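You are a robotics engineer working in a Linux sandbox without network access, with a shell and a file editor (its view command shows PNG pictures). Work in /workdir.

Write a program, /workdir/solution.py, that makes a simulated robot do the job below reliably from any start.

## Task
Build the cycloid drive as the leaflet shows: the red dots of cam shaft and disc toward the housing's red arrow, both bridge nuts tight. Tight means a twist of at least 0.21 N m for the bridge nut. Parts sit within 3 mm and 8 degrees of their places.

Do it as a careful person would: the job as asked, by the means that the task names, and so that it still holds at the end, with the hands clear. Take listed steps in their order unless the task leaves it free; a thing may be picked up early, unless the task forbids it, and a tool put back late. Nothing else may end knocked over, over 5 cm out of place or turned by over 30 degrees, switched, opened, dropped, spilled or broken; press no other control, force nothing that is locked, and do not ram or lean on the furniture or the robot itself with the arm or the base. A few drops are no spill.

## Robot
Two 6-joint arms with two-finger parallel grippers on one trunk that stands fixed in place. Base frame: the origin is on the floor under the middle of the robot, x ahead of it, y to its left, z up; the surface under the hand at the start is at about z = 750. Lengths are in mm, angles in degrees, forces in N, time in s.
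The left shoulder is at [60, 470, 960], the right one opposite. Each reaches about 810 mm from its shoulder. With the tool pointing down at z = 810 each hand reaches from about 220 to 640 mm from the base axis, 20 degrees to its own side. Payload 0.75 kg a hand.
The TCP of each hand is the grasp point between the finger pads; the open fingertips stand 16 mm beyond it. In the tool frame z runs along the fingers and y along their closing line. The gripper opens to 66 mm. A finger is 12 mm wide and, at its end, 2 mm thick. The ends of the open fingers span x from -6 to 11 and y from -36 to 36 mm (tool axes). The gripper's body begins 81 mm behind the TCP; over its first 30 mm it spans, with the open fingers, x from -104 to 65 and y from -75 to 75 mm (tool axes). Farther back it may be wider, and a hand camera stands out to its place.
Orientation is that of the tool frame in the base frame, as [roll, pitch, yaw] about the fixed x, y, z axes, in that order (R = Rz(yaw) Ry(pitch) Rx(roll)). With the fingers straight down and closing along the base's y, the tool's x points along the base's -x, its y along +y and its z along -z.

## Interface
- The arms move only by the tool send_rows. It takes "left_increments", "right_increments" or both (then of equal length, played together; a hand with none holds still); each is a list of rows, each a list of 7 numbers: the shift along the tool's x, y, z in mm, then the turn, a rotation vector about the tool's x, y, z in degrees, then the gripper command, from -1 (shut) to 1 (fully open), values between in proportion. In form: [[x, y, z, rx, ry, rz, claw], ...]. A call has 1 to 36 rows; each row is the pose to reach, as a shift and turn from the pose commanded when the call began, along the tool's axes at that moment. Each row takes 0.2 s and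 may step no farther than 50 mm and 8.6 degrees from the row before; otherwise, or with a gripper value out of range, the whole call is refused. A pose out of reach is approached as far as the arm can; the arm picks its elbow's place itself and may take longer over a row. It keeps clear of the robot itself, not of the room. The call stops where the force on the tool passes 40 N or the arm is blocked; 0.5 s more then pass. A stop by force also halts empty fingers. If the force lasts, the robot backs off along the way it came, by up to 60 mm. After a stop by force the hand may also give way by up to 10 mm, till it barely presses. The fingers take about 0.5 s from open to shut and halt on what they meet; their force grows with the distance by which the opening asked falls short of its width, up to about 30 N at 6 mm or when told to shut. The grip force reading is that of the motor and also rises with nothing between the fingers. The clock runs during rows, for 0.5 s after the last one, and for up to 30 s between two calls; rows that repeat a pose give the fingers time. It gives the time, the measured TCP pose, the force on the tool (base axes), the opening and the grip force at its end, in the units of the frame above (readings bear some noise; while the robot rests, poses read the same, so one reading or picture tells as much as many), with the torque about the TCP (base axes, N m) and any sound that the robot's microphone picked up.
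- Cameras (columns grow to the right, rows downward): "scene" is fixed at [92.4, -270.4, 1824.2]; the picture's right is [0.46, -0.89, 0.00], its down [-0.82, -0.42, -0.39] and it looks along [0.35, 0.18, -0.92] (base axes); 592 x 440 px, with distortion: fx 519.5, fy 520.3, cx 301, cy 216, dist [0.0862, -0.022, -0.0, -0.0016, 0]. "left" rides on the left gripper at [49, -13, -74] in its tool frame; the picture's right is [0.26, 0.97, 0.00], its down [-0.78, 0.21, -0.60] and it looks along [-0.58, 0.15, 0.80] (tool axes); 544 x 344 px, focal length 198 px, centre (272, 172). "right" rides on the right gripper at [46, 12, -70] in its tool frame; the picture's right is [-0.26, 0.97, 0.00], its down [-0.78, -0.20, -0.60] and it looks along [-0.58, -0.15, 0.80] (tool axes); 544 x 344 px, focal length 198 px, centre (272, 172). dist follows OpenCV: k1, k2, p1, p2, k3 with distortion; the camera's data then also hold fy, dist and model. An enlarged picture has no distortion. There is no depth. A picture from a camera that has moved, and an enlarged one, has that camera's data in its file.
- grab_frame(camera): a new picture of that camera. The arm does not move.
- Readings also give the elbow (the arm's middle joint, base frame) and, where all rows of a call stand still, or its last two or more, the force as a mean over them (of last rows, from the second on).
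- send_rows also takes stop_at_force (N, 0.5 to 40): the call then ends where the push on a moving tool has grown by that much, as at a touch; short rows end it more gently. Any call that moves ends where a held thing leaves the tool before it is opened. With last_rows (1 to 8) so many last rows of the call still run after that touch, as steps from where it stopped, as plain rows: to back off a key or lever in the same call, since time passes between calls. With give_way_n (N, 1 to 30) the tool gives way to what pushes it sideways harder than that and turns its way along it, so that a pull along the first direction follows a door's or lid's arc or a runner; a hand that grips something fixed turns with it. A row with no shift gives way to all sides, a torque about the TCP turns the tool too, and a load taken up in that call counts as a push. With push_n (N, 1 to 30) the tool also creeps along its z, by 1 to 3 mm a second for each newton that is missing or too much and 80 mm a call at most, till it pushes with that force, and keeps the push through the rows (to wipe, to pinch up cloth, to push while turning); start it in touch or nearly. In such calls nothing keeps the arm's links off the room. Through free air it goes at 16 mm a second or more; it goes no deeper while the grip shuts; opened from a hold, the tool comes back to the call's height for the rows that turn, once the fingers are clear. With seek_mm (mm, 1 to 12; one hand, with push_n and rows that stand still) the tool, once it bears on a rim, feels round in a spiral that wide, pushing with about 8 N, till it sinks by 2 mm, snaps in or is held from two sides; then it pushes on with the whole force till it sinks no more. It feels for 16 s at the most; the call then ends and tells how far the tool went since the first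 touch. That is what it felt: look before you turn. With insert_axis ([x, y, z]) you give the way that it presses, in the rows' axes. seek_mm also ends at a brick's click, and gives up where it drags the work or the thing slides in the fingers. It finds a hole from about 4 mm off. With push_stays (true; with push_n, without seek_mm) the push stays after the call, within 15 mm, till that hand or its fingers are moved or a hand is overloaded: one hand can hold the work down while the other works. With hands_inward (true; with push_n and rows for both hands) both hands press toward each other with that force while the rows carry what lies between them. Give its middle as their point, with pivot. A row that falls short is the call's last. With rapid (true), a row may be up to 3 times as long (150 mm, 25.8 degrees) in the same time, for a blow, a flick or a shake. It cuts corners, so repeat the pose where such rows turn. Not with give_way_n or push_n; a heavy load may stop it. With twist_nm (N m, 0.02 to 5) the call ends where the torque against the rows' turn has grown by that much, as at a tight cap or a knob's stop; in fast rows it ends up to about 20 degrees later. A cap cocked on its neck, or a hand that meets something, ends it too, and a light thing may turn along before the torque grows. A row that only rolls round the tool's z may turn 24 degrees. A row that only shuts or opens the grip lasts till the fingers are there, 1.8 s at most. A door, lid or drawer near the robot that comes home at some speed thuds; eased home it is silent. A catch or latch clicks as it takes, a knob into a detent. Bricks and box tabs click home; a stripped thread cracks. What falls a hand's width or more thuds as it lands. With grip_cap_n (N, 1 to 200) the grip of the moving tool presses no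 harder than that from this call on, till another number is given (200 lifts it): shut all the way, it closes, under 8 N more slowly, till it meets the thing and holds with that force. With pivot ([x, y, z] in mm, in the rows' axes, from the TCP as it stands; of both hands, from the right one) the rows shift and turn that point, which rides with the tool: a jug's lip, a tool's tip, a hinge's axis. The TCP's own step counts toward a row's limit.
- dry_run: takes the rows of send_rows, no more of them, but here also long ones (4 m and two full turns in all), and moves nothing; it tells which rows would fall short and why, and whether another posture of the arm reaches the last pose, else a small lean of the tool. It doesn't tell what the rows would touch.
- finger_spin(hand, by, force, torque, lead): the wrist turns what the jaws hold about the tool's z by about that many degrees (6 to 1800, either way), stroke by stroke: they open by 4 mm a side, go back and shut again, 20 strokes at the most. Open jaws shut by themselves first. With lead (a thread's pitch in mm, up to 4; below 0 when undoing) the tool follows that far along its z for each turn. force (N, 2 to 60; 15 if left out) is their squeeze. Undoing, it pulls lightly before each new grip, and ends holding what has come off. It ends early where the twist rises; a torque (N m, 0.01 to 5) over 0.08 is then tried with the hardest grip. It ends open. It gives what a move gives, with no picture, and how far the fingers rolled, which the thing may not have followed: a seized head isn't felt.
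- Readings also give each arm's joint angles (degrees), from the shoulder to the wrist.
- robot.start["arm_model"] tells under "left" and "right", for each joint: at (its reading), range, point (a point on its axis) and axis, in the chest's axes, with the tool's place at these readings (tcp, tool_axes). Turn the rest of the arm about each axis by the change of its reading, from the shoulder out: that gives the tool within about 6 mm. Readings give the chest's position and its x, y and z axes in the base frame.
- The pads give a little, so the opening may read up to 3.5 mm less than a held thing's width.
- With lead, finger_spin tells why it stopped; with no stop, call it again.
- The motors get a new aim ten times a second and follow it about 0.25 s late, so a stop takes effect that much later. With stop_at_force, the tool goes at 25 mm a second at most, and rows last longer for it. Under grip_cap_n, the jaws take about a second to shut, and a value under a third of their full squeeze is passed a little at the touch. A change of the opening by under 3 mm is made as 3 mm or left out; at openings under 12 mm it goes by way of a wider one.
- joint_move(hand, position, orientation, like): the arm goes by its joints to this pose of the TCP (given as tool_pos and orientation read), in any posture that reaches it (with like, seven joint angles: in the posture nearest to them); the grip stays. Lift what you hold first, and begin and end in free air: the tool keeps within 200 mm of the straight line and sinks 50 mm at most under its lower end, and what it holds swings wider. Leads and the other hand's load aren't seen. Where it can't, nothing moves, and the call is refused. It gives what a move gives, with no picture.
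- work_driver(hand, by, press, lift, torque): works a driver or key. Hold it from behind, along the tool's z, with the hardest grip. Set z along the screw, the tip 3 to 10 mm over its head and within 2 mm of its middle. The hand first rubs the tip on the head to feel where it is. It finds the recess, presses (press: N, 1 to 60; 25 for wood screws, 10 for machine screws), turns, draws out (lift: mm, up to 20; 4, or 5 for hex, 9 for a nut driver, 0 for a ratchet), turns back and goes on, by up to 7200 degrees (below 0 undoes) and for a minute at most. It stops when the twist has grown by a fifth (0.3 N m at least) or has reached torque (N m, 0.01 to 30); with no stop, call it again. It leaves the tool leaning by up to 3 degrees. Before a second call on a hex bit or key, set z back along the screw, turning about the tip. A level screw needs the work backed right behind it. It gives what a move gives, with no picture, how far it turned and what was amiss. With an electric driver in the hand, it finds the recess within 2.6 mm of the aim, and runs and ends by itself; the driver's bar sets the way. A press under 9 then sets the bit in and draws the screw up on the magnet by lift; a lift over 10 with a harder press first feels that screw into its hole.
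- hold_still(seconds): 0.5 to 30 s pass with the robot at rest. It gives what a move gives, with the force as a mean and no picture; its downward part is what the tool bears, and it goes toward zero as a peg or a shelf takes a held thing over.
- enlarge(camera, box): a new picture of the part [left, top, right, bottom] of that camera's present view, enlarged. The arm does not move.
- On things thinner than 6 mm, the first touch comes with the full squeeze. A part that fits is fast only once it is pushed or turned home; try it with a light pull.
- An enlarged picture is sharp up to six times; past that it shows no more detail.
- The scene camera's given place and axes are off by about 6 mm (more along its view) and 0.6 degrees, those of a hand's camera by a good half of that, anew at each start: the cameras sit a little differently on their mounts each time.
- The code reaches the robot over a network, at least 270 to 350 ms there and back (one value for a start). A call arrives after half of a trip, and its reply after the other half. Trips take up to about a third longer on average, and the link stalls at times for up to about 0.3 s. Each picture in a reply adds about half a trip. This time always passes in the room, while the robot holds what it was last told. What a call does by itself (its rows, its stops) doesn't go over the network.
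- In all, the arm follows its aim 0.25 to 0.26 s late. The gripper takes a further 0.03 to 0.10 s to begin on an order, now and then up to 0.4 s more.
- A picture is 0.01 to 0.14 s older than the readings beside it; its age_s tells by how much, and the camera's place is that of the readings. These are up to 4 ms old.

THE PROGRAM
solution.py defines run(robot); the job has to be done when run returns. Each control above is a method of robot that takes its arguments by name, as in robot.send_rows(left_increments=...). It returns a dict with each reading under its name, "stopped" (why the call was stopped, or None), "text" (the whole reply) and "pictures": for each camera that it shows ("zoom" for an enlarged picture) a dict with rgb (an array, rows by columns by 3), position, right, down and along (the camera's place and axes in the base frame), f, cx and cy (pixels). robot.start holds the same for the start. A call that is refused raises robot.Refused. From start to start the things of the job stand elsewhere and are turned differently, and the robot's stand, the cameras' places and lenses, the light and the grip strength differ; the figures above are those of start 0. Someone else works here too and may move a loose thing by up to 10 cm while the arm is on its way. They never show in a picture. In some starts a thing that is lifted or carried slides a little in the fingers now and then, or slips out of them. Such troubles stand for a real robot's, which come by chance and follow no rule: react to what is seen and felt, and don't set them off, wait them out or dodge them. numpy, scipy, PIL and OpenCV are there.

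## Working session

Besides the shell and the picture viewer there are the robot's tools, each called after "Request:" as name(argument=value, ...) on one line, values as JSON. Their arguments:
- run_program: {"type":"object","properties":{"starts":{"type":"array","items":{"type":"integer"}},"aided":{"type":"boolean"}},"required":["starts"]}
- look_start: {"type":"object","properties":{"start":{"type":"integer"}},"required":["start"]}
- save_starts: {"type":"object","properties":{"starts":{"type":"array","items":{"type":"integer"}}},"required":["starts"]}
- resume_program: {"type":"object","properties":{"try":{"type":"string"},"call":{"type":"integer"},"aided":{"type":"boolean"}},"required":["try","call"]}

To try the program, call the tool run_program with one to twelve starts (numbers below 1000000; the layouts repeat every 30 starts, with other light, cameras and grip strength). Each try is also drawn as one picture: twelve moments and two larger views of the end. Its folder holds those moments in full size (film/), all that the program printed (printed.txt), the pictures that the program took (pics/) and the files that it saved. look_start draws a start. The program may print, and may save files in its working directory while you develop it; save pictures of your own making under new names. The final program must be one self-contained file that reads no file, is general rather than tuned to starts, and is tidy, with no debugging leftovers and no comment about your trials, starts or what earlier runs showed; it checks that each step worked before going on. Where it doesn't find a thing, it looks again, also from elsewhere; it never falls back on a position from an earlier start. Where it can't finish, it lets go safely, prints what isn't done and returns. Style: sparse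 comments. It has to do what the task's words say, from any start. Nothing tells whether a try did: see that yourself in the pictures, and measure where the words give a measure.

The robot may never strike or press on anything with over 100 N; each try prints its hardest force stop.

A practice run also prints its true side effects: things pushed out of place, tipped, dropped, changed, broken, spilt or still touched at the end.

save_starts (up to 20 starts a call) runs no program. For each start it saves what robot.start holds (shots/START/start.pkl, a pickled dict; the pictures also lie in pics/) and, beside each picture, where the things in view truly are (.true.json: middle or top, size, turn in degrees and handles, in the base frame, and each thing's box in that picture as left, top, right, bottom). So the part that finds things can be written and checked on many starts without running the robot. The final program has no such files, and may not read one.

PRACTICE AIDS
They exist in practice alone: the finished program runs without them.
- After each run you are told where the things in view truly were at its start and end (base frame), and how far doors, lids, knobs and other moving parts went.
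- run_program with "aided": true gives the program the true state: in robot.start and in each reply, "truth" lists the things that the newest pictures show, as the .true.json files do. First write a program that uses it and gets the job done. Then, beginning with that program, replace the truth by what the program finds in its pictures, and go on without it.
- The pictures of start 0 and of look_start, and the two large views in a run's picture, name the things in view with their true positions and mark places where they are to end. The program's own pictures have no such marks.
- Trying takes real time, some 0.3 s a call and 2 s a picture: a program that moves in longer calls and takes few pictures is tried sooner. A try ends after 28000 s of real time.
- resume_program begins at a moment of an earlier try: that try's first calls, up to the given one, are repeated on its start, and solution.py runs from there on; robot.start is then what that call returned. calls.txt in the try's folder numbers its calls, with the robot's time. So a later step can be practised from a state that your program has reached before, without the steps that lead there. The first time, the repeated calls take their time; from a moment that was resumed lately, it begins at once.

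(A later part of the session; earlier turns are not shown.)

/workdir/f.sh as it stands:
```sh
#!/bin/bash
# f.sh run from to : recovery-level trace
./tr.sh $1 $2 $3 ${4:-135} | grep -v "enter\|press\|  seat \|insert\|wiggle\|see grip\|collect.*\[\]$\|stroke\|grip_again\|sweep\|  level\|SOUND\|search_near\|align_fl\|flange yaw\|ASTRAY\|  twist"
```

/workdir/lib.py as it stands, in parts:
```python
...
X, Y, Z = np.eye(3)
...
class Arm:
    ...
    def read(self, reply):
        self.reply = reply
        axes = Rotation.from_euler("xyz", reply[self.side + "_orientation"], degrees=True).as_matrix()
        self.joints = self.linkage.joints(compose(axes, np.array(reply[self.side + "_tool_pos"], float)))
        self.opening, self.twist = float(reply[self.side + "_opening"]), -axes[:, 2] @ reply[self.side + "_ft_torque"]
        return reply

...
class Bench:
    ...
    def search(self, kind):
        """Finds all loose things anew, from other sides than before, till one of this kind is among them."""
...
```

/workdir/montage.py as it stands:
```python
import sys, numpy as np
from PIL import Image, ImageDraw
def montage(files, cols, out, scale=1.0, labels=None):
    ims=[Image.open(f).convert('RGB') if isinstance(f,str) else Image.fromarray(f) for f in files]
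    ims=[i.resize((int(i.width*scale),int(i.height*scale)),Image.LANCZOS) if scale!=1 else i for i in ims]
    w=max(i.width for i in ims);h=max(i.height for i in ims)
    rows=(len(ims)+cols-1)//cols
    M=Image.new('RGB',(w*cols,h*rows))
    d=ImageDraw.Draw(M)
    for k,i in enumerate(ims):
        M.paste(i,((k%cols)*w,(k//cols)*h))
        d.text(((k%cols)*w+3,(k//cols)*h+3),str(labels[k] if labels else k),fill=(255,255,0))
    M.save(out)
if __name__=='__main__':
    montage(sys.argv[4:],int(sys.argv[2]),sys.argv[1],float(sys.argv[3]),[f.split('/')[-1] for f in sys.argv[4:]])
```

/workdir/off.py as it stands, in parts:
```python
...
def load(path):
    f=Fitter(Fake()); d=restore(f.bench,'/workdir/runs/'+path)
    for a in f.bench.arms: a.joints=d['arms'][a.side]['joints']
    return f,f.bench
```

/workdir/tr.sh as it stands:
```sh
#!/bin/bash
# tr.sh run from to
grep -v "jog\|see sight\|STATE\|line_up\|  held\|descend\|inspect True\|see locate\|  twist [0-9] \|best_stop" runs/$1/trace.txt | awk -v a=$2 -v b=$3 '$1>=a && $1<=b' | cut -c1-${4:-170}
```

```bash
cd /workdir; ./tr.sh 042_start61 1165 1560 150 | grep -v "see sight\|inspect True" | cut -c1-150
```

```text
  1169 #600   grip right output flange [ 357. -433.  779.] lean 0 tilt 0 [-0.26 -0.22 -1.35  0.23 -0.69 -0.36] F[-3. -0.  6.] op27.2
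  1172 #601 STOPPED send_rows stopped in row 7 (right hand): the held thing left the tool; the commanded pose is now the measured one
  1172 #601 ASTRAY right 23 from [  8.  23. 119.  -1.  38.   0.] aim [60. 49. 56. -0. 74. 28.] is [  8.  12. 115.  -1.  53.   0.] rep [  8.1   0.6   0
  1175 #603   insert raised Stopped('stopped in row 7 (right hand): the held thing left the tool; the commanded pose is now the measured one')
  1210 #625   sweep 11 views
  1210 #625   collect cpu 110 ['output flange'] [(357, -431, 779, 0, 0.83)]
  1210 #625   collect cpu 110 ['output flange'] [(357, -431, 779, 0, 0.83)]
  1210 #625   search_near output flange [ 354.11 -433.49  891.46]
  1220 #629   study output flange k137 n2 sc 0.85 [ 358.06 -431.67  779.72] lean 0.4 d [ 0.93 -0.62  0.47 -0.36 -0.01  0.  ]
  1230 #635   see align_flange output flange k139 sc 0.80 sh 0.95 d [ 1.37  0.31  0.71 -0.27 -0.28  0.  ]
  1230 #635   see align_flange output flange k140 sc 0.90 sh 0.98 d [ 0.8   0.67  0.55 -0.   -0.17  0.  ]
  1230 #635   see align_flange output flange k141 sc 0.89 sh 0.95 d [-0.22  1.64  0.03  0.   -0.13  0.  ]
  1230 #635   flange yaw 8.5 k142 [ -4.  11.  27.  61.  13.  11.  24.  19. -11. -15.  -8. -17. -15. -19. -10. -14.  -6.  -7.  -5.  -0.  -4.   5.   1. 
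  1230 #635   any_grip 0.4 right width 28 at [-0.  0. 30.] hand tilt 0
  1236 #638   see grip output flange k145 sc 0.84 sh 0.97 d [ 0.11  0.02  0.84 -0.19  0.1  -0.  ]
  1244 #642   grip right output flange [ 358. -432.  779.] lean 0 tilt 0 [-1.37  0.03 -0.71  0.19 -0.55  0.23] F[ 1. -0.  3.] op27.1
  1256 #648   enter True 27.900000000000006 [-1.05 -1.08 23.41  1.03 -0.23]
  1260 #649   press True [ 0.27 -1.4  -0.41  0.28 -0.16] F[-2. -3.  8.] op27.1
  1260 #650   level True 0.2
  1260 #650   seat True [ 0.49 -0.85 -0.33  0.15 -0.21]
  1260 #650   insert True F[-2. -3.  8.] op27.1
  1265 #654   locate (array([ 0.93, -0.33, -0.5 ]), 0.1) output flange yaw 89.8 None
  1265 #654   confirm True
  1265 #654   install DONE output flange cpu 114
  1269 #659   locate (array([ 0.3 , -0.07, -1.71]), 0.8) cam shaft yaw 1.5 None
  1284 #665   study bridge plate k155 n2 sc 0.91 [ 478.09 -387.96  769.96] lean 1.4 d [ 0.67 -0.23 -0.04 -0.57 -1.24  0.01]
  1284 #665   any_grip 1.2 right width 45.2 at [0. 0. 4.] hand tilt 0
  1290 #668   see grip bridge plate k157 sc 0.93 sh 0.80 d [ 0.45  0.46  0.54 -0.06 -0.16  0.18]
  1297 #672   grip right bridge plate [ 478. -388.  770.] lean 0 tilt 0 [-0.09  0.1   0.09 -0.02 -0.47 -0.05] F[-5. -2.  3.] op45.4
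  1317 #680   wiggle F[ 2.  4. 12.] op45.4
  1317 #680   enter False 19.05 [ 0.78  1.04 19.22  0.43  0.6 ]
  1317 #680   seat False [ 0.78  1.04 19.22  0.43  0.6 ]
  1338 #691   wiggle F[ 0.  0. 12.] op45.4
  1338 #691   enter False 19.05 [ 1.21  1.15 19.1   0.53  0.31]
  1338 #691   seat False [ 1.21  1.15 19.1   0.53  0.31]
  1360 #703   wiggle F[-3. -4. 10.] op45.4
  1360 #703   enter False 19.05 [ 0.97  0.62 18.84  0.61 -0.7 ]
  1360 #703   seat False [ 0.97  0.62 18.84  0.61 -0.7 ]
  1378 #712   wiggle F[ 2.  2. 10.] op45.4
  1378 #712   enter False 19.05 [ 0.51  2.36 19.22  0.4   0.29]
  1378 #712   seat False [ 0.51  2.36 19.22  0.4   0.29]
  1400 #724   wiggle F[-1. -2. 14.] op45.4
  1400 #724   enter False 19.05 [ 2.14  0.58 19.3   0.57  0.57]
  1400 #724   seat False [ 2.14  0.58 19.3   0.57  0.57]
  1400 #724   insert False F[-1. -2. 14.] op45.4
  1427 #736   wiggle F[-2. -2. 14.] op45.4
  1427 #736   enter False 19.05 [ 0.64  1.2  19.18  0.46  0.51]
  1427 #736   seat False [ 0.64  1.2  19.18  0.46  0.51]
  1450 #749   wiggle F[-1. -3. 14.] op45.4
  1450 #749   enter False 19.05 [ 2.64  0.44 19.55  0.64 -0.03]
  1450 #749   seat False [ 2.64  0.44 19.55  0.64 -0.03]
  1470 #759   wiggle F[-3. -6. 10.] op45.4
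  1470 #759   enter False 19.05 [ 1.09  2.5  19.41  0.39 -0.3 ]
  1470 #759   seat False [ 1.09  2.5  19.41  0.39 -0.3 ]
  1494 #772   wiggle F[ 1.  0. 13.] op45.4
  1494 #772   enter False 19.05 [ 1.2   2.44 19.67  0.3   0.41]
  1494 #772   seat False [ 1.2   2.44 19.67  0.3   0.41]
  1517 #785   wiggle F[-4. -6. 12.] op45.4
  1517 #785   enter False 19.05 [ 1.17  1.03 19.55  0.5  -0.44]
  1517 #785   seat False [ 1.17  1.03 19.55  0.5  -0.44]
  1517 #785   insert False F[-4. -6. 12.] op45.4
  1538 #793   wiggle F[-2. -3. 10.] op45.4
  1538 #793   enter False 19.05 [ 1.39  0.58 18.96  0.54  0.38]
  1538 #793   seat False [ 1.39  0.58 18.96  0.54  0.38]
  1556 #802   wiggle F[-1. -2. 12.] op45.4
  1556 #802   enter False 19.05 [ 1.25  0.94 19.04  0.41  0.44]
  1556 #802   seat False [ 1.25  0.94 19.04  0.41  0.44]
```

```bash
cd /workdir; awk '$1>=1297 && $1<=1380' runs/042_start61/trace.txt | cut -c1-190; echo ...; awk '$1>=1556 && $1<=1640' runs/042_start61/trace.txt | grep -v jog | cut -c1-170; for r in runs/042_start*; do echo $r $(awk '/grip .* bridge plate/{p=1} /DONE bridge plate/{p=0} p&&/ enter /{printf "%s ", $4=="True"?"T":"F"} p&&/ level /{printf "l%s ", $5}' $r/trace.txt); done
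```

```text
  1297 #672   grip right bridge plate [ 478. -388.  770.] lean 0 tilt 0 [-0.09  0.1   0.09 -0.02 -0.47 -0.05] F[-5. -2.  3.] op45.4
  1297 #672   best_stop right 0.8 seat [322. -25. 802.] 0
  1297 #672   best_stop right 0.8 seat [322. -25. 802.] 0
  1303 #674   held bridge plate k158 sc 0.85 sh 0.76 d [ 0.55  0.69 -0.41  0.65  0.24 -0.06]
  1303 #674   inspect True [ 3.74  0.71 14.8 ] [-0.    0.02 -1.  ]
  1303 #675   see sight_housing housing k159 sc 0.83 sh 0.18 d [ 0.01  0.42  0.09  0.    0.03 -0.08]
  1307 #677       jog line_up [ 0.    0.52  0.   -0.03 -1.28 -0.17] got [-0.02  0.68 -0.16  0.06 -1.02 -0.43] [322.93 -23.78 826.61]
  1307 #677   line_up [0.47 1.03 5.37] bend 61
  1310 #678       jog sink [0.  1.1 0.  0.  0.  0. ] got [ 0.03  0.75 -0.31 -0.11  0.2   0.07] [322.66 -24.46 821.4 ]
  1311 #679       jog sink [0.   0.28 0.   0.   0.   0.  ] got [-0.03  0.25 -0.45  0.07  0.5  -0.06] [322.69 -24.43 821.3 ]
  1317 #680   wiggle F[ 2.  4. 12.] op45.4
  1317 #680   enter False 19.05 [ 0.78  1.04 19.22  0.43  0.6 ]
  1317 #680   seat False [ 0.78  1.04 19.22  0.43  0.6 ]
  1319 #682   held bridge plate k160 sc 0.85 sh 0.76 d [ 0.08  0.04 -0.25 -0.15  0.44  0.01]
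  1319 #682   inspect True [ 3.8   0.75 14.54] [-0.01  0.02 -1.  ]
  1319 #683   see sight_housing housing k161 sc 0.85 sh 0.18 d [-0.07 -0.14  0.04  0.03  0.04 -0.11]
  1324 #685       jog line_up [ 0.    0.47  0.    0.25 -1.04 -0.17] got [ 0.    0.5   0.14  0.19 -1.54  0.06] [323.88 -22.83 826.25]
  1325 #686       jog line_up [ 0.    0.    0.    0.05  0.34 -0.21] got [ 0.01 -0.01 -0.03 -0.02  0.61 -0.39] [322.76 -24.64 826.44]
  1326 #687       jog line_up [ 0.    0.    0.    0.04 -0.24  0.2 ] got [-0.01 -0.05  0.05  0.04 -0.13  0.08] [322.88 -24.3  826.64]
  1328 #688       jog line_up [ 0.    0.    0.    0.02 -0.16  0.1 ] got [ 0.    0.03 -0.09 -0.    0.06 -0.1 ] [322.98 -24.1  826.84]
  1328 #688   line_up [0.58 0.88 5.65] bend 60
  1330 #689       jog sink [0.   1.13 0.   0.   0.   0.  ] got [ 0.08  0.6  -0.04 -0.12 -0.15  0.22] [322.46 -24.52 821.64]
  1332 #690       jog sink [0.   0.28 0.   0.   0.   0.  ] got [-0.    0.03 -0.05  0.    0.02 -0.  ] [322.56 -24.42 821.64]
  1338 #691   wiggle F[ 0.  0. 12.] op45.4
  1338 #691   enter False 19.05 [ 1.21  1.15 19.1   0.53  0.31]
  1338 #691   seat False [ 1.21  1.15 19.1   0.53  0.31]
  1340 #693   held bridge plate k162 sc 0.85 sh 0.76 d [ 0.1   0.02 -0.14 -0.14  0.67  0.02]
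  1340 #693   inspect True [ 3.87  0.76 14.41] [-0.02  0.01 -1.  ]
  1340 #694   see sight_housing housing k163 sc 0.82 sh 0.18 d [-0.18 -0.    0.11 -0.01  0.11  0.11]
  1344 #696       jog line_up [ 0.    0.53  0.    0.25 -0.94 -0.18] got [-0.03  0.64 -0.06  0.09 -0.63 -0.06] [323.77 -25.85 826.56]
  1346 #697       jog line_up [ 0.    0.    0.    0.24 -0.24 -0.18] got [ 0.02 -0.01 -0.02  0.44 -0.66 -0.53] [323.59 -22.68 826.66]
  1347 #698       jog line_up [ 0.    0.    0.   -0.25  0.44  0.38] got [ 0.01  0.04 -0.09 -0.45  0.51  0.66] [324.12 -24.8  826.76]
  1349 #699       jog line_up [ 0.    0.    0.    0.17  0.03 -0.26] got [ 0.01 -0.08  0.15  0.19  0.05 -0.46] [323.04 -25.17 826.76]
  1350 #700       jog line_up [ 0.    0.    0.   -0.03 -0.2   0.21] got [-0.02  0.01 -0.02  0.09 -0.26  0.45] [323.48 -24.22 826.76]
  1350 #700   line_up [0.67 1.58 5.5 ] bend 60
  1353 #701       jog sink [0.   1.11 0.   0.   0.   0.  ] got [-0.01  0.84 -0.42  0.03  0.25 -0.02] [323.17 -24.68 821.25]
  1354 #702       jog sink [0.   0.28 0.   0.   0.   0.  ] got [0. 0. 0. 0. 0. 0.] [323.17 -24.68 821.25]
  1360 #703   wiggle F[-3. -4. 10.] op45.4
  1360 #703   enter False 19.05 [ 0.97  0.62 18.84  0.61 -0.7 ]
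  1360 #703   seat False [ 0.97  0.62 18.84  0.61 -0.7 ]
  1362 #705   held bridge plate k164 sc 0.85 sh 0.76 d [-0.06  0.06 -0.14 -0.21  0.03  0.13]
  1362 #705   inspect True [ 3.8   0.81 14.27] [-0.02  0.01 -1.  ]
  1362 #706   see sight_housing housing k165 sc 0.85 sh 0.18 d [ 0.13  0.23  0.17  0.01  0.08 -0.02]
  1366 #708       jog line_up [ 0.    0.42  0.    0.25 -0.91 -0.1 ] got [ 0.01  0.44 -0.03 -0.02 -0.86  0.02] [324.37 -23.02 827.2 ]
  1368 #709       jog line_up [ 0.    0.    0.    0.25 -0.01 -0.1 ] got [-0.02  0.05 -0.15  0.24  0.09 -0.01] [324.02 -22.39 827.49]
  1368 #709   line_up [1.16 1.46 6.17] bend 59
  1370 #710       jog sink [0.   1.18 0.   0.   0.   0.  ] got [ 0.03  0.6   0.05  0.07 -0.12 -0.09] [322.93 -23.19 821.79]
  1372 #711       jog sink [0.   0.28 0.   0.   0.   0.  ] got [-0.    0.04 -0.05 -0.    0.01 -0.  ] [323.03 -23.09 821.69]
  1378 #712   wiggle F[ 2.  2. 10.] op45.4
  1378 #712   enter False 19.05 [ 0.51  2.36 19.22  0.4   0.29]
  1378 #712   seat False [ 0.51  2.36 19.22  0.4   0.29]
  1380 #714   held bridge plate k166 sc 0.84 sh 0.76 d [ 0.2   0.04 -0.29 -0.33  0.68  0.05]
  1380 #714   inspect True [ 3.97  0.83 13.98] [-0.04  0.   -1.  ]
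  1380 #715   see sight_housing housing k167 sc 0.84 sh 0.18 d [ 0.05 -0.11 -0.03  0.02  0.06 -0.01]
...
  1556 #802   wiggle F[-1. -2. 12.] op45.4
  1556 #802   enter False 19.05 [ 1.25  0.94 19.04  0.41  0.44]
  1556 #802   seat False [ 1.25  0.94 19.04  0.41  0.44]
  1558 #804   held bridge plate k182 sc 0.86 sh 0.76 d [-0.06 -0.03 -0.04 -0.14  0.89  0.01]
  1558 #804   inspect True [ 3.96  0.77 13.06] [-0.08  0.01 -1.  ]
  1558 #805   see sight_housing housing k183 sc 0.85 sh 0.18 d [ 0.18  0.06  0.15  0.04  0.02 -0.11]
  1567 #810   line_up [0.63 1.19 7.03] bend 56
  1577 #813   wiggle F[ 2.  4. 14.] op45.4
  1577 #813   enter False 19.05 [ 0.87  0.95 18.88  0.47 -0.93]
  1577 #813   seat False [ 0.87  0.95 18.88  0.47 -0.93]
  1579 #815   held bridge plate k184 sc 0.86 sh 0.76 d [ 0.1   0.02 -0.03  0.1   0.02 -0.01]
  1579 #815   inspect True [ 4.05  0.8  13.04] [-0.08  0.01 -1.  ]
  1579 #816   see sight_housing housing k185 sc 0.84 sh 0.18 d [ 0.31  0.18  0.15  0.04 -0.02 -0.02]
  1588 #821   line_up [0.93 1.72 6.05] bend 56
  1598 #824   wiggle F[-5. -8.  9.] op45.4
  1598 #824   enter False 19.05 [ 1.11  0.94 19.5   0.34  0.18]
  1598 #824   seat False [ 1.11  0.94 19.5   0.34  0.18]
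  1600 #826   held bridge plate k186 sc 0.86 sh 0.76 d [ 0.05  0.01 -0.2  -0.25  0.51  0.04]
  1600 #826   inspect True [ 4.08  0.79 12.84] [-0.09  0.   -1.  ]
  1600 #827   see sight_housing housing k187 sc 0.83 sh 0.17 d [-0.25  0.    0.06  0.07 -0.02  0.  ]
  1607 #831   line_up [1.   1.34 5.53] bend 56
  1617 #834   wiggle F[-2. -4.  9.] op45.4
  1617 #834   enter False 19.05 [ 1.82  0.03 19.07  0.64  0.37]
  1617 #834   seat False [ 1.82  0.03 19.07  0.64  0.37]
  1617 #834   insert False F[-2. -4.  9.] op45.4
  1617 #834   best_stop right 6.6 seat [322. -25. 802.] 0
  1624 #836   held bridge plate k188 sc 0.88 sh 0.76 d [ 0.1   0.04  0.11 -0.12  1.25  0.01]
  1624 #836   inspect True [ 4.11  0.83 12.96] [-0.11  0.   -0.99]
  1624 #837   see sight_housing housing k189 sc 0.81 sh 0.17 d [ 0.03 -0.62  0.06  0.02 -0.06  0.22]
  1634 #843   line_up [0.24 1.22 4.67] bend 67
  1636 #844   enter True 19.05 [-0.13 -0.27 16.37  0.71 -0.02]
  1638 #846   held bridge plate k190 sc 0.89 sh 0.76 d [ 0.05 -0.01 -0.08 -0.15  0.03  0.03]
  1638 #846   inspect True [ 4.16  0.81 12.88] [-0.11  0.   -0.99]
  1638 #846   level True 0.9
runs/042_start61 F F F F F F F F F F F F F F F T l0.9 l0.3
runs/042_start68 T l0.8 l0.5
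runs/042_start69 F F F F F F T l0.6 l0.5
runs/042_start71 F T l0.6 l0.4
runs/042_start78 F F F F T l0.9 l0.3
runs/042_start80
runs/042_start82 T l1.3 l0.4
runs/042_start83 T l1.3 l0.5
runs/042_start84 F F F F F T l0.9 l0.1
runs/042_start85
runs/042_start86 F F F F F T l0.7 l0.6
runs/042_start89 F F T l0.8 l0.2
```

```bash
cd /workdir; python3 montage.py v/m.png 2 1.3 runs/042_start61/k158* runs/042_start61/k159* runs/042_start61/k189* runs/042_start61/k190*; for r in runs/042_start* runs/037_start*; do echo $r $(awk '/grip .* bridge plate/{p=1} /DONE bridge plate/{p=0} p&&/ enter /{n++} p&&/ seat True/{print n, $0}' $r/trace.txt); done | grep seat
```

```text
runs/042_start61 16 1642 #848 seat True [-0.22 0.36 0.63 0.4 -0.06]
runs/042_start68 1 1475 #778 seat True [-0.41 -0.4 0.68 0.5 0.02]
runs/042_start69 7 1848 #922 seat True [-0.66 -0.15 0.36 0.54 -0.05]
runs/042_start71 2 1048 #547 seat True [ 0.21 -0.87 0.1 0.42 -0.24]
runs/042_start78 5 1226 #645 seat True [ 0.44 -0.86 0.71 0.3 -0.06]
runs/042_start82 1 981 #518 seat True [ 0.4 -1.39 1.43 0.41 -0.22]
runs/042_start83 1 938 #499 seat True [-0.36 -0.95 0.32 0.43 -0.06]
runs/042_start84 6 1305 #665 seat True [-0.92 0.24 0.73 0.1 0.23]
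runs/042_start86 6 1294 #642 seat True [ 0.62 0.46 0.32 0.61 -0.11]
runs/042_start89 3 1166 #604 seat True [-0.61 0.39 0.63 0.26 -0.27]
runs/037_start30 2 1500 #784 seat True [ 1.11 -0.54 0.32 0.25 -0.4 ]
runs/037_start32 4 1618 #776 seat True [-1.37 -1.29 1. 0.53 -0.09]
runs/037_start33 2 1122 #587 seat True [-0.16 -0.31 1.05 0.67 0.31]
runs/037_start34 2 1630 #800 seat True [-0.81 -0.63 0.62 0.34 0.2 ]
runs/037_start36 3 1368 #693 seat True [ 1.57 -0.77 0.26 0.39 0.25]
runs/037_start37 9 1407 #732 seat True [ 1.12 -0.36 0.65 0.33 -0.01]
runs/037_start40 6 1903 #962 seat True [-1.19 0.85 1.12 0.59 -0.02]
runs/037_start47 1 1055 #540 seat True [-0.17 0.2 -0.09 0.31 -0.05]
runs/037_start57 1 1505 #719 seat True [-1.31 -0.68 1.05 0.41 -0.02]
runs/037_start58 1 1778 #902 seat True [-0.85 -0.72 0.38 0.43 -0.05]
```

View /workdir/v/m.png

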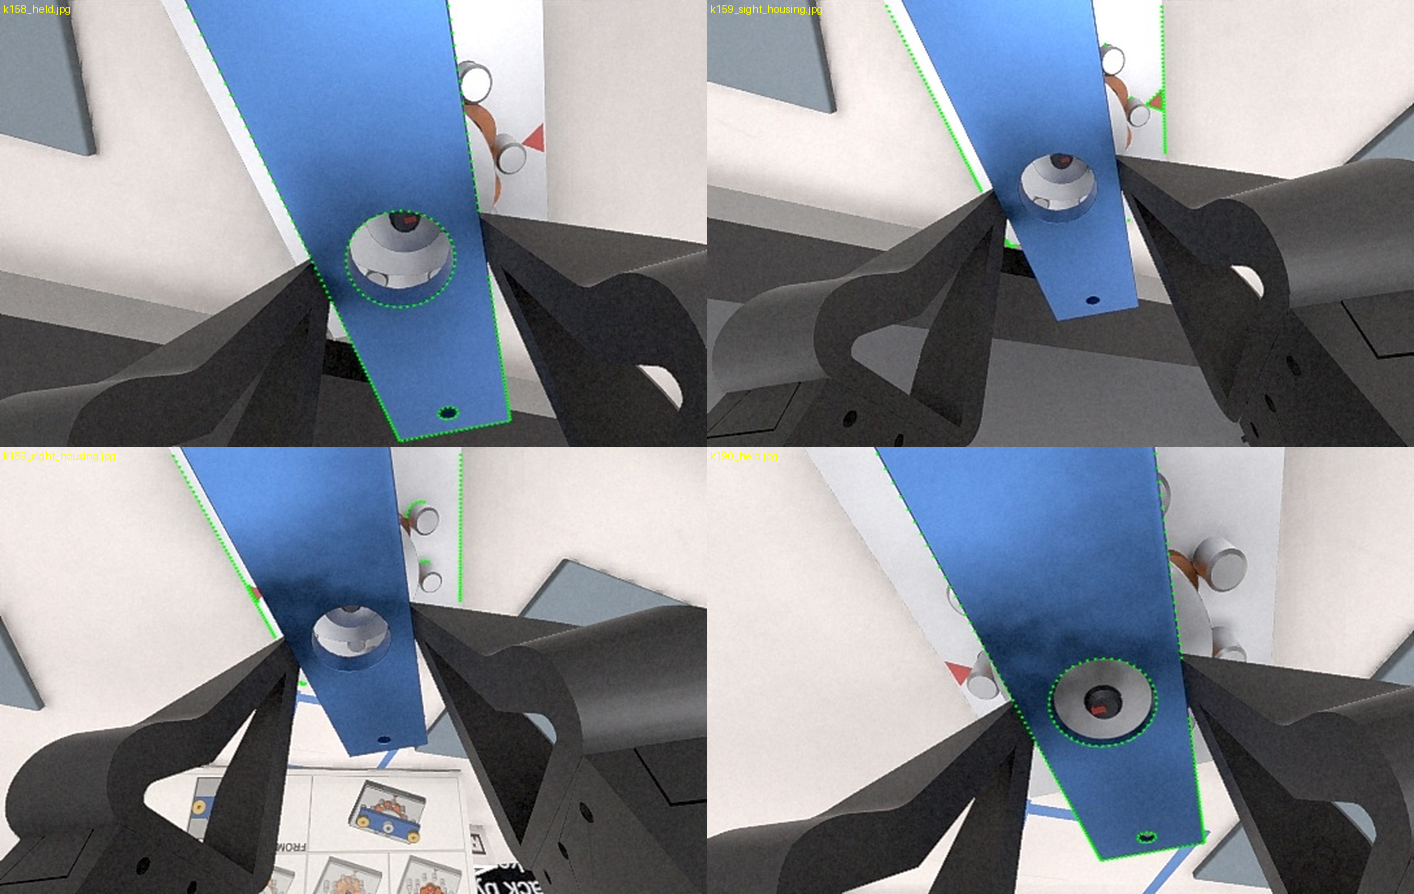

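```bash
cd /workdir; cat > es.py <<'E'
import sys,glob,re,collections
for pre in sys.argv[1:]:
    S=collections.defaultdict(list)
    for r in sorted(glob.glob(f'/workdir/runs/{pre}_start*')):
        k=None;n=0
        for l in open(r+'/trace.txt'):
            m=re.search(r'  grip (left|right) ([a-z ]+) \[',l)
            if m: k=m.group(2)
            if re.search(r'  (seat|start_thread) (True|False)',l):
                n+=1
                if ' True' in l: S[k].append(n); n=0
    for k,v in S.items(): print(pre,k,dict(sorted(collections.Counter(v).items())))
E
python3 es.py 042; echo; ./f.sh 042_start69 880 1175 160 | grep -v "inspect True\|any_grip\|confirm True\|locate (\|collect\|set_down" | head -20; grep "collect.*ring pin" runs/042_start69/trace.txt | cut -c1-330; echo; ./f.sh 042_start86 1430 1720 160; grep collect runs/042_start86/trace.txt | grep nut | cut -c1-160
```

```text
042 ring pin {1: 95, 2: 13, 3: 2}
042 cam shaft {1: 10, 2: 1}
042 bush {1: 11}
042 lobed disc {1: 8, 2: 2}
042 output flange {1: 10}
042 bridge plate {1: 3, 2: 1, 3: 1, 5: 1, 6: 2, 7: 1, 16: 1}
042 bridge nut {1: 15, 2: 3, 4: 1}

   918 #447   grip left ring pin [604. 263. 771.] lean 0 tilt 14 [-0.02  0.46 -0.36  0.04 -0.35  0.15] F[-2.  1.  4.] op10.6
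   954 #463   grip right ring pin [371.  -1. 763.] lean 0 tilt 7 [ 0.15 -1.12 -0.76 -0.21 -0.24  0.05] F[-5. -7.  4.] op10.6
  1155 #583   search ring pin
   356 #177   collect cpu 56 ['ring pin'] [(568, 217, 771, 0, 0.73), (500, 187, 771, 0, 0.72), (392, 218, 771, 0, 0.69), (480, 142, 771, 0, 0.67), (604, 263, 771, 0, 0.67), (448, 148, 771, 0, 0.67), (536, 173, 771, 0, 0.6), (409, 264, 771, 0, 0.6)]
  1155 #583   collect cpu 130 ['ring pin'] [(528, 144, 771, 0, 0.75)]
  1155 #583   collect cpu 130 ['ring pin'] [(528, 144, 771, 0, 0.75)]

  1435 #706   grip right bridge nut [272.  48. 758.] lean 0 tilt 7 [ 0.28 -0.26 -0.76 -0.08  0.11  0.  ] F[-3. -7.  5.] op29.2
  1440 #707 STOPPED send_rows stopped in row 15 (right hand): the held thing left the tool; the commanded pose is now the measured one
  1500 #740   study bridge nut k148 n2 sc 0.33 [382.98  29.2  808.32] lean 90.0 d [  1.24  14.95   0.    -0.    -0.   180.  ]
  1514 #745   study bridge nut k150 n2 sc 0.26 [367.11 -47.29 806.59] lean 49.9 d [0. 0. 0. 0. 0. 0.]
  1521 #749   study bridge nut k152 n2 sc 0.28 [391.76 -57.06 809.28] lean 68.3 d [  2.01 -13.8   -5.54   5.83 -66.28 167.25]
  1680 #842   collect cpu 138 ['bush', 'bridge nut'] [(439, 110, 758, 0, 0.86)]
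  1680 #842   collect cpu 143 ['stand'] [(343, 211, 761, 0, 0.81)]
  1680 #842   collect cpu 143 ['bridge nut'] [(439, 110, 758, 0, 0.86)]
  1680 #842   search bridge nut
  1700 #846   study bridge nut k154 n2 sc 0.89 [440.03 110.64 757.77] lean 1.3 d [ 0.85  0.21  0.27 -0.7  -1.05 -0.38]
  1700 #846   any_grip 12.7 left width 30.5 at [-2.  2.  8.] hand tilt 7
  1719 #854   grip left bridge nut [440. 111. 758.] lean 0 tilt 7 [-0.31  0.06  1.09 -0.29 -0.49 -0.13] F[-2.  2.  4.] op29.3
   285 #157   collect cpu 29 ['bush', 'bridge nut'] [(397, 213, 768, 0, 0.9), (387, 266, 766, 0, 0.87), (497, 242, 766, 0, 0.81)]
  1500 #740   collect cpu 124 ['bridge nut'] []
  1521 #749   collect cpu 126 ['bridge nut'] []
  1680 #842   collect cpu 138 ['bush', 'bridge nut'] [(439, 110, 758, 0, 0.86)]
  1680 #842   collect cpu 143 ['bridge nut'] [(439, 110, 758, 0, 0.86)]
```

```bash
cd /workdir; awk '$1>=385 && $1<=500' runs/042_start61/trace.txt | grep -v "jog\|STATE\|descend\|best_stop" | cut -c1-160; echo; awk '$1>=596 && $1<=650' runs/042_start89/trace.txt | grep "sight\|held\|insert\|grip" | cut -c1-160
```

```text
   385 #192   see grip ring pin k11 sc 0.85 sh 1.00 d [ 1.36 -0.01  0.84  0.09 -0.26  0.  ]
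   392 #196   grip left ring pin [301. 372. 763.] lean 0 tilt 0 [-1.11  0.18 -1.59 -0.19 -0.09 -0.14] F[0. 1. 3.] op10.6
   397 #198   held ring pin k12 sc 0.76 sh 0.62 d [-1.33  0.17  0.84  0.7   0.31 -0.02]
   397 #198   inspect True [ 2.89  0.35 17.74] [-0.    0.01 -1.  ]
   397 #199   see sight_housing housing k13 sc 0.88 sh 0.39 d [-0.09  0.31 -0.15  0.07 -0.12 -0.04]
   404 #202   line_up [ 1.07 -2.3   7.39] bend 60
   406 #203   enter True 8 [ 0.35 -0.19  4.25  0.33 -0.06]
   408 #204   press True [ 0.51 -0.12 -0.72  0.14 -0.06] F[ 2. -4. 10.] op10.6
   408 #205   held ring pin k14 sc 0.55 sh 0.27 d [ 1.27  0.62  3.52  0.64 10.34 -0.43]
   408 #205   inspect False [ 1.47  1.15 21.51] [-0.18  0.02 -0.98]
   408 #205   level False 10.5
   408 #205   seat False [ 0.66  1.11 -4.77 10.5   0.55]
   413 #207   held ring pin k15 sc 0.52 sh 0.46 d [-2.13 -0.14 -0.02  1.24 -5.76 -0.65]
   413 #207   inspect False [ 0.84  1.36 21.3 ] [-0.08  0.05 -1.  ]
   413 #207   insert False F[-2.  2.  1.] op10.6
   416 #209   held ring pin k16 sc 0.56 sh 0.46 d [-0.23  0.08  0.55  0.26 -0.2  -0.13]
   416 #209   inspect True [ 0.67  1.51 21.86] [-0.08  0.05 -1.  ]
   416 #210   see sight_housing housing k17 sc 0.86 sh 0.42 d [-0.3   0.19 -0.32  0.19 -0.09  0.  ]
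   423 #213   line_up [ 1.13 -2.23  7.05] bend 67
   425 #214   enter True 8 [ 0.34  0.23  5.08  0.52 -0.03]
   429 #216   press True [ 1.87 -4.38  2.38  0.79 -0.23] F[-1.  1. 15.] op10.6
   429 #217   held ring pin k18 sc 0.64 sh 0.28 d [ 0.16 -0.3   0.51  0.05  2.54 -0.01]
   429 #217   inspect True [ 0.18  1.23 22.43] [-0.12  0.05 -0.99]
   429 #217   level True 1.9
   429 #217   seat True [ 1.36 -4.5   1.61  1.75 -0.03]
   429 #217   insert True F[-1.  1. 15.] op10.6
   433 #220   see locate ring pin k19 sc 0.34 sh 0.77 d [0. 0. 0. 0. 0. 0.]
   436 #222   see sight_housing housing k20 sc 0.78 sh 0.87 d [ 0.42 -0.26 -0.17  0.07 -0.21  0.02]
   436 #223   see locate ring pin k21 sc 0.41 sh 0.67 d [-1.39  2.03 -4.19 -3.2  -3.01  0.44]
   440 #225   see sight_housing housing k22 sc 0.77 sh 0.70 d [-0.15  0.18  0.04 -0.09 -0.12 -0.08]
   440 #226   see locate ring pin k23 sc 0.30 sh 0.67 d [0. 0. 0. 0. 0. 0.]
   446 #228   see sight_housing housing k24 sc 0.86 sh 0.51 d [ 0.36 -0.28  0.05  0.04 -0.16  0.15]
   446 #229   see locate ring pin k25 sc 0.29 sh 0.75 d [0. 0. 0. 0. 0. 0.]
   446 #229   locate None ring pin yaw 15.0 
   446 #229   confirm False
   446 #230   see sight_housing housing k26 sc 0.85 sh 0.50 d [ 0.08  0.07  0.01  0.03 -0.15  0.01]
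   446 #231   see locate ring pin k27 sc 0.32 sh 0.75 d [0. 0. 0. 0. 0. 0.]
   454 #233   see sight_housing housing k28 sc 0.79 sh 0.89 d [-0.61  0.01 -0.31  0.07 -0.25 -0.05]
   454 #234   see locate ring pin k29 sc 0.39 sh 0.74 d [0. 0. 0. 0. 0. 0.]
   458 #236   see sight_housing housing k30 sc 0.76 sh 0.69 d [ 0.08  0.    0.12 -0.03 -0.11 -0.09]
   458 #237   see locate ring pin k31 sc 0.28 sh 0.74 d [0. 0. 0. 0. 0. 0.]
   464 #239   see sight_housing housing k32 sc 0.84 sh 0.51 d [ 0.14 -0.13  0.12  0.06 -0.14  0.12]
   464 #240   see locate ring pin k33 sc 0.30 sh 0.73 d [0. 0. 0. 0. 0. 0.]
   464 #240   locate None ring pin yaw 14.9 
   464 #240   confirm False

   597 #320   grip left ring pin [466. 376. 756.] lean 90 tilt 52 [0.15 0.35 0.17 0.25 0.2  0.18] F[ 2. -1.  3.] op10.7
   605 #322   held ring pin k38 sc 0.87 sh 0.81 d [-0.1   0.   -0.11 -0.05  0.01 -0.27]
   605 #323   see sight_housing housing k39 sc 0.00 sh 0.01 d [0. 0. 0. 0. 0. 0.]
   613 #325   insert False F[ 4. -7. -2.] op10.7
   622 #327   held ring pin k46 sc 0.86 sh 0.81 d [-0.03 -0.02 -0.03  0.01 -0.03  0.03]
   622 #328   see sight_housing housing k47 sc 0.00 sh 0.02 d [0. 0. 0. 0. 0. 0.]
   630 #330   insert False F[ 5. -9. -2.] op10.7
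   638 #332   held ring pin k54 sc 0.85 sh 0.81 d [-0.06 -0.    0.02 -0.   -0.04 -0.  ]
   638 #333   see sight_housing housing k55 sc 0.00 sh 0.02 d [0. 0. 0. 0. 0. 0.]
   646 #335   insert False F[ 4. -2. -3.] op10.7
```

```bash
cd /workdir; R=runs/042_start61; python3 montage.py v/m.png 4 0.68 $R/k011* $R/k012* $R/k014* $R/k015* $R/k016* $R/k018* $R/k019* $R/k020* runs/042_start89/k038* runs/042_start89/k039* runs/042_start89/k040* runs/042_start68/k0*locate* 2>/dev/null || true; python3 montage.py v/m.png 4 0.68 $R/k011* $R/k012* $R/k014* $R/k015* $R/k016* $R/k018* $R/k019* $R/k020* runs/042_start89/k038* runs/042_start89/k039* runs/042_start89/k040*;  ./f.sh 042_start61 464 560 150; ./f.sh 042_start89 640 720 150 | grep -v "see follow"
```

```text
   464 #240   locate None ring pin yaw 14.9 
   464 #240   confirm False
   514 #265   study ring pin k34 n2 sc 0.87 [289.18  -2.76 782.08] lean 84.8 d [-0.16 -0.01 -0.89 -4.68 -2.17 -0.1 ]
   514 #265   collect cpu 68 ['ring pin'] [(371, 206, 771, 0, 0.74), (419, 318, 771, 0, 0.72), (417, 275, 771, 0, 0.71), (310, 187, 771, 0, 0.69), (47
   514 #265   collect cpu 68 ['ring pin'] [(371, 206, 771, 0, 0.74), (419, 318, 771, 0, 0.72), (417, 275, 771, 0, 0.71), (310, 187, 771, 0, 0.69), (47
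   524 #269   study ring pin k36 n2 sc 0.86 [289.06  -2.78 782.04] lean 84.8 d [-0.11 -0.07 -0.93 -4.68 -2.15  0.03]
   524 #269   any_grip 9.0 right width 12 at [ 1.  0. 16.] hand tilt 45
   540 #276   grip right ring pin [289.  -3. 782.] lean 90 tilt 45 [ 0.23 -0.19 -0.76 -0.21  0.04 -0.1 ] F[-3. -3.  3.] op10.6
   646 #335   follow_housing [373.34 -88.96 750.  ] -108.17357984718457
   671 #348   locate (array([0.11, 0.4 , 1.07]), 0.6) ring pin yaw -164.9 
   671 #348   confirm True
   682 #352   study ring pin k66 n2 sc 0.66 [390.58 370.71 754.5 ] lean 94.4 d [ 2.49  0.09 -0.49  4.36  4.61  0.85]
   682 #352   any_grip 19.0 left width 12 at [-2.  0. 15.] hand tilt 4
   694 #359   grip left ring pin [391. 371. 757.] lean 86 tilt 90 [-0.01  0.4  -1.92  0.16  0.07 -0.04] F[-1.  0.  3.] op10.7
   713 #367   set_down [363.  60. 756.] 90 0
```

View /workdir/v/m.png

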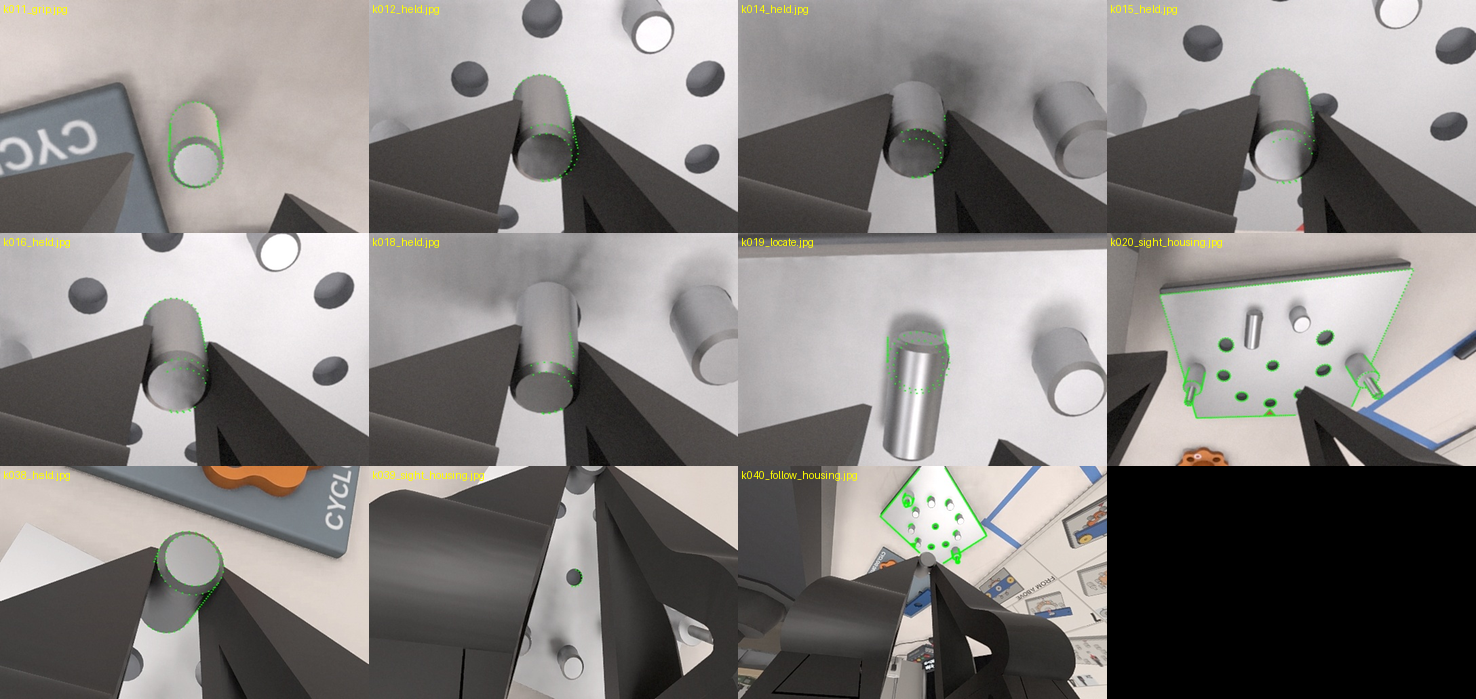

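```bash
cd /workdir; cat src/45_survey.py; cat > mo.py <<'E'
import pickle,glob,re,numpy as np
np.set_printoptions(precision=2,suppress=True,linewidth=200)
for r in sorted(glob.glob('/workdir/runs/042_start*')):
    d=pickle.load(open(r+'/state_pins.pkl','rb')); Y={'left':[],'right':[]}; side=None
    L=open(r+'/trace.txt').read().split('\n')
    for a,b in zip(L,L[1:]):
        m=re.search(r'  grip (left|right)',a)
        if m: side=m.group(1); first=True
        m=re.search(r'held ring pin k\d+ sc ([\d.]+)',a)
        if m and first and 'inspect' in b:
            first=False; Y[side].append((float(m.group(1)),float(re.search(r'\[(.*?)\]',b).group(1).split()[1])))
    for s in Y:
        if Y[s]: print(r[-2:],s,d['arms'][s]['errors'][12:15],'sc',np.array(Y[s])[:9,0],'y',np.array(Y[s])[:9,1].round(1))
E
python3 mo.py
```

```text
# ---------------------------------------------------------------- learning where the arms truly are

def loose(place, angle):
    """The firmness of a pose that is known to about so many mm and radians."""
    return np.diag(np.r_[np.ones(3) * place, np.ones(3) * angle] ** -2.0)


class Sighting:
    """What one view says about the pose of a fixed thing, or of the fingers, before the lens."""

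    def __init__(self, fit, thing, slack):
        self.arm, self.joints, self.thing = fit.view.arm, fit.view.joints, thing
        firmness, pull = fit.softened(np.repeat(slack, 3))
        values, vectors = np.linalg.eigh(firmness)
        root = np.sqrt(np.maximum(values, 1e-6))
        self.weights = root[:, None] * vectors.T @ np.kron(np.eye(2), fit.view.pose[:3, :3])
        self.bias = vectors.T @ pull / root
        self.seen = inverse(fit.view.pose) @ fit.pose


def adjust(sightings):
    """Sets the arms' errors and the places of the sighted things so that all sightings agree."""
    arms = list(dict.fromkeys(s.arm for s in sightings))
    things = list(dict.fromkeys(s.thing for s in sightings if s.thing))
    weights, bias, seen, joints = (np.array([getattr(s, name) for s in sightings])
                                   for name in ("weights", "bias", "seen", "joints"))
    owner = np.array([arms.index(s.arm) for s in sightings])
    target = np.array([things.index(s.thing) if s.thing else -1 for s in sightings])

    def unpack(x):
        errors = ARM_USUAL + x[:18 * len(arms)].reshape(-1, 18) * ARM_DOUBT
        moves = x[18 * len(arms):].reshape(-1, 3) * [30, 30, 0.1]
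        return errors, [nudge(t.pose, np.r_[m[:2], 0, 0, 0, m[2]]) for t, m in zip(things, moves)]

    def misses(x):
        errors, poses = unpack(x)
        local = np.array(poses + [np.eye(4)])[target]
        for k, arm in enumerate(arms):
            fixed = (owner == k) & (target >= 0)
            local[fixed] = np.linalg.solve(arm.linkage.pose(arm.true_joints(joints[fixed], errors[k])), local[fixed])
            local[owner == k] = inverse(nudge(arm.given_mount, errors[k, 12:])) @ local[owner == k]
        turns = Rotation.from_matrix(local[:, :3, :3] @ seen[:, :3, :3].transpose(0, 2, 1)).as_rotvec()
        return (weights @ np.c_[local[:, :3, 3] - seen[:, :3, 3], turns][..., None])[..., 0] - bias

    x = np.r_[np.concatenate([(arm.errors - ARM_USUAL) / (ARM_DOUBT + 1e-12) for arm in arms]), np.zeros(3 * len(things))]
    trust = np.ones((len(sightings), 1))
    for _ in range(5):
        now = misses(x)
        slopes = np.array([((misses(x + 1e-4 * e) - now) * trust).ravel() for e in np.eye(len(x))]).T * 1e4
        x -= np.linalg.solve(slopes.T @ slopes + np.eye(len(x)), slopes.T @ (now * trust).ravel() + x)
        trust = (1 + (misses(x) ** 2).sum(1, keepdims=True) / 25) ** -0.5
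    errors, poses = unpack(x)
    for arm, row in zip(arms, errors):
        arm.errors = row
    for thing, pose in zip(things, poses):
        thing.pose = pose
    return misses(x)


def search_fingers(view):
    arm = view.arm
    edges, prior = finger_edges(arm.opening), view.pose @ inverse(arm.mount)
    view.screens = []
    starts = [prior @ shift(unit(arm.mount[:3, 3]) * depth) for depth in range(-12, 13, 4)]
    found = match(view, edges, starts, grid(18, 0.8, view.pose[:3, :2].T), 0.8)
    fits = [Fit(view, edges, pose, prior, loose(5, 1.2 * DEG)) for _, pose in found]
    return max(fits, key=lambda fit: fit.score, default=None)


def ring_of_holes():
    shape = Shape(3.0).circle(5.17, PLATE)
    for hole in RING:
        shape.circle(6.17, PLATE, hole)
    return shape


def search_housing(view, point, reach):
    """The housing's fit in a view whose own pose may be far off."""
    ring, fits = ring_of_holes(), []
    starts = [standing([point[0], point[1], TABLE + dz], yaw) for yaw in np.arange(0, 40, 5) * DEG for dz in (-12, 12)]
    for _, pose in match(view, ring, starts, grid(reach, 3.0), 3.0, keep=2):
        pose = Fit(view, ring, pose, pose, loose(15, 5 * DEG), spans=(4, 2.5, 1.5)).pose
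        for yaw in np.arange(9) * 40 * DEG:
            start = pose @ turn(Z * yaw)
            if view.redness(carry(start, HOUSING.marks)).any():
                fits.append(Fit(view, HOUSING.shape, start, start, loose(15, 5 * DEG)))
    return max(fits, key=lambda fit: fit.score, default=None)
61 left [-2.64 -3.34  0.82] sc [0.77 0.76 0.72 0.74 0.75 0.77 0.77 0.81 0.71] y [ 0.3  0.4 -0.1  0.2  0.1  0.3  0.1  0.1  0. ]
61 right [ 0.82 -0.53 -2.09] sc [0.8 0.8] y [0.5 0.6]
68 left [ 9.1  -3.19  0.74] sc [0.68 0.72 0.78 0.77 0.77 0.79 0.81] y [0.4 0.4 0.4 0.5 0.4 0.5 0.5]
68 right [ 3.1   4.14 -4.48] sc [0.8  0.86 0.76 0.73 0.75 0.75 0.77 0.61 0.82] y [0.4 0.3 0.2 0.4 0.2 0.4 0.1 0.1 0.4]
69 left [-0.58 -0.97  7.43] sc [0.75 0.79 0.78 0.74 0.72 0.77 0.76 0.79 0.8 ] y [0.2 0.1 0.2 0.2 0.3 0.2 0.2 0.2 0.2]
69 right [-0.38 -2.34 -5.73] sc [0.79 0.78 0.73 0.7  0.77 0.79 0.76] y [0.2 0.3 0.2 0.2 0.2 0.2 0.2]
71 left [-3.37  0.64  3.21] sc [0.82 0.8  0.82 0.79 0.82 0.82 0.84 0.87 0.81] y [-0.1 -0.1 -0.1 -0.1 -0.1 -0.1 -0.1 -0.1 -0. ]
71 right [-2.94  0.43  2.21] sc [0.78] y [-0.2]
78 left [ 2.68 -3.89  3.2 ] sc [0.87 0.83 0.85 0.85 0.8  0.78 0.77 0.75 0.79] y [-0.3 -0.2 -0.2 -0.1  0.1 -0.2 -0.2 -0.3 -0.3]
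78 right [-1.5  -4.21  5.26] sc [0.74 0.72 0.74 0.75] y [-0.1 -0.1 -0.1 -0.1]
80 left [-12.37   2.52   8.85] sc [0.81 0.86 0.84 0.77 0.81] y [0.1 0.1 0.2 0.1 0.1]
80 right [1.46 0.96 1.95] sc [0.8  0.89 0.76 0.79 0.79] y [-0.1  0.1 -0.2  0.  -0. ]
82 left [-1.73  3.14  4.73] sc [0.74 0.73 0.71 0.72 0.75 0.7  0.72 0.72 0.78] y [-0.1 -0.1 -0.1 -0.1 -0.1 -0.1 -0.1 -0.1 -0.2]
82 right [ 0.36  3.95 -2.28] sc [0.82] y [-0.2]
83 left [ 0.86 -1.47 -3.19] sc [0.74 0.76 0.76 0.78 0.82 0.81 0.83 0.82 0.83] y [-0.1 -0.  -0.1 -0.  -0.  -0.1 -0.  -0.1 -0. ]
84 left [ 0.34  0.1  -3.48] sc [0.68 0.69 0.74 0.66 0.74 0.7  0.73 0.71] y [-0.   0.   0.2  0.   0.1  0.   0.1  0. ]
84 right [ 5.2   4.03 -3.37] sc [0.8  0.74] y [-0.2 -0.2]
85 left [1.45 1.89 2.08] sc [0.79 0.81 0.81 0.8  0.8  0.79 0.83 0.87 0.84] y [-0.2 -0.2 -0.2 -0.2 -0.1 -0.1 -0.2 -0.2 -0.2]
85 right [-8.73  0.51  7.8 ] sc [0.81] y [0.1]
86 left [-1.63  3.05 -4.77] sc [0.76 0.75 0.75 0.78 0.78 0.81 0.77 0.87 0.61] y [-0.2 -0.2 -0.2 -0.4 -0.2 -0.3 -0.3 -0.2 -0.4]
86 right [-1.05  0.35 -0.36] sc [0.79 0.73] y [-0.  0.]
89 left [ 1.12 -1.19  3.5 ] sc [0.84 0.8  0.81 0.8  0.83 0.71 0.9  0.87 0.81] y [-0.  -0.2 -0.1 -0.1 -0.1 -0.1 -0.1 -0.1 -0.1]
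89 right [-0.23  2.21  2.84] sc [0.85 0.77] y [-0.1 -0.2]
```

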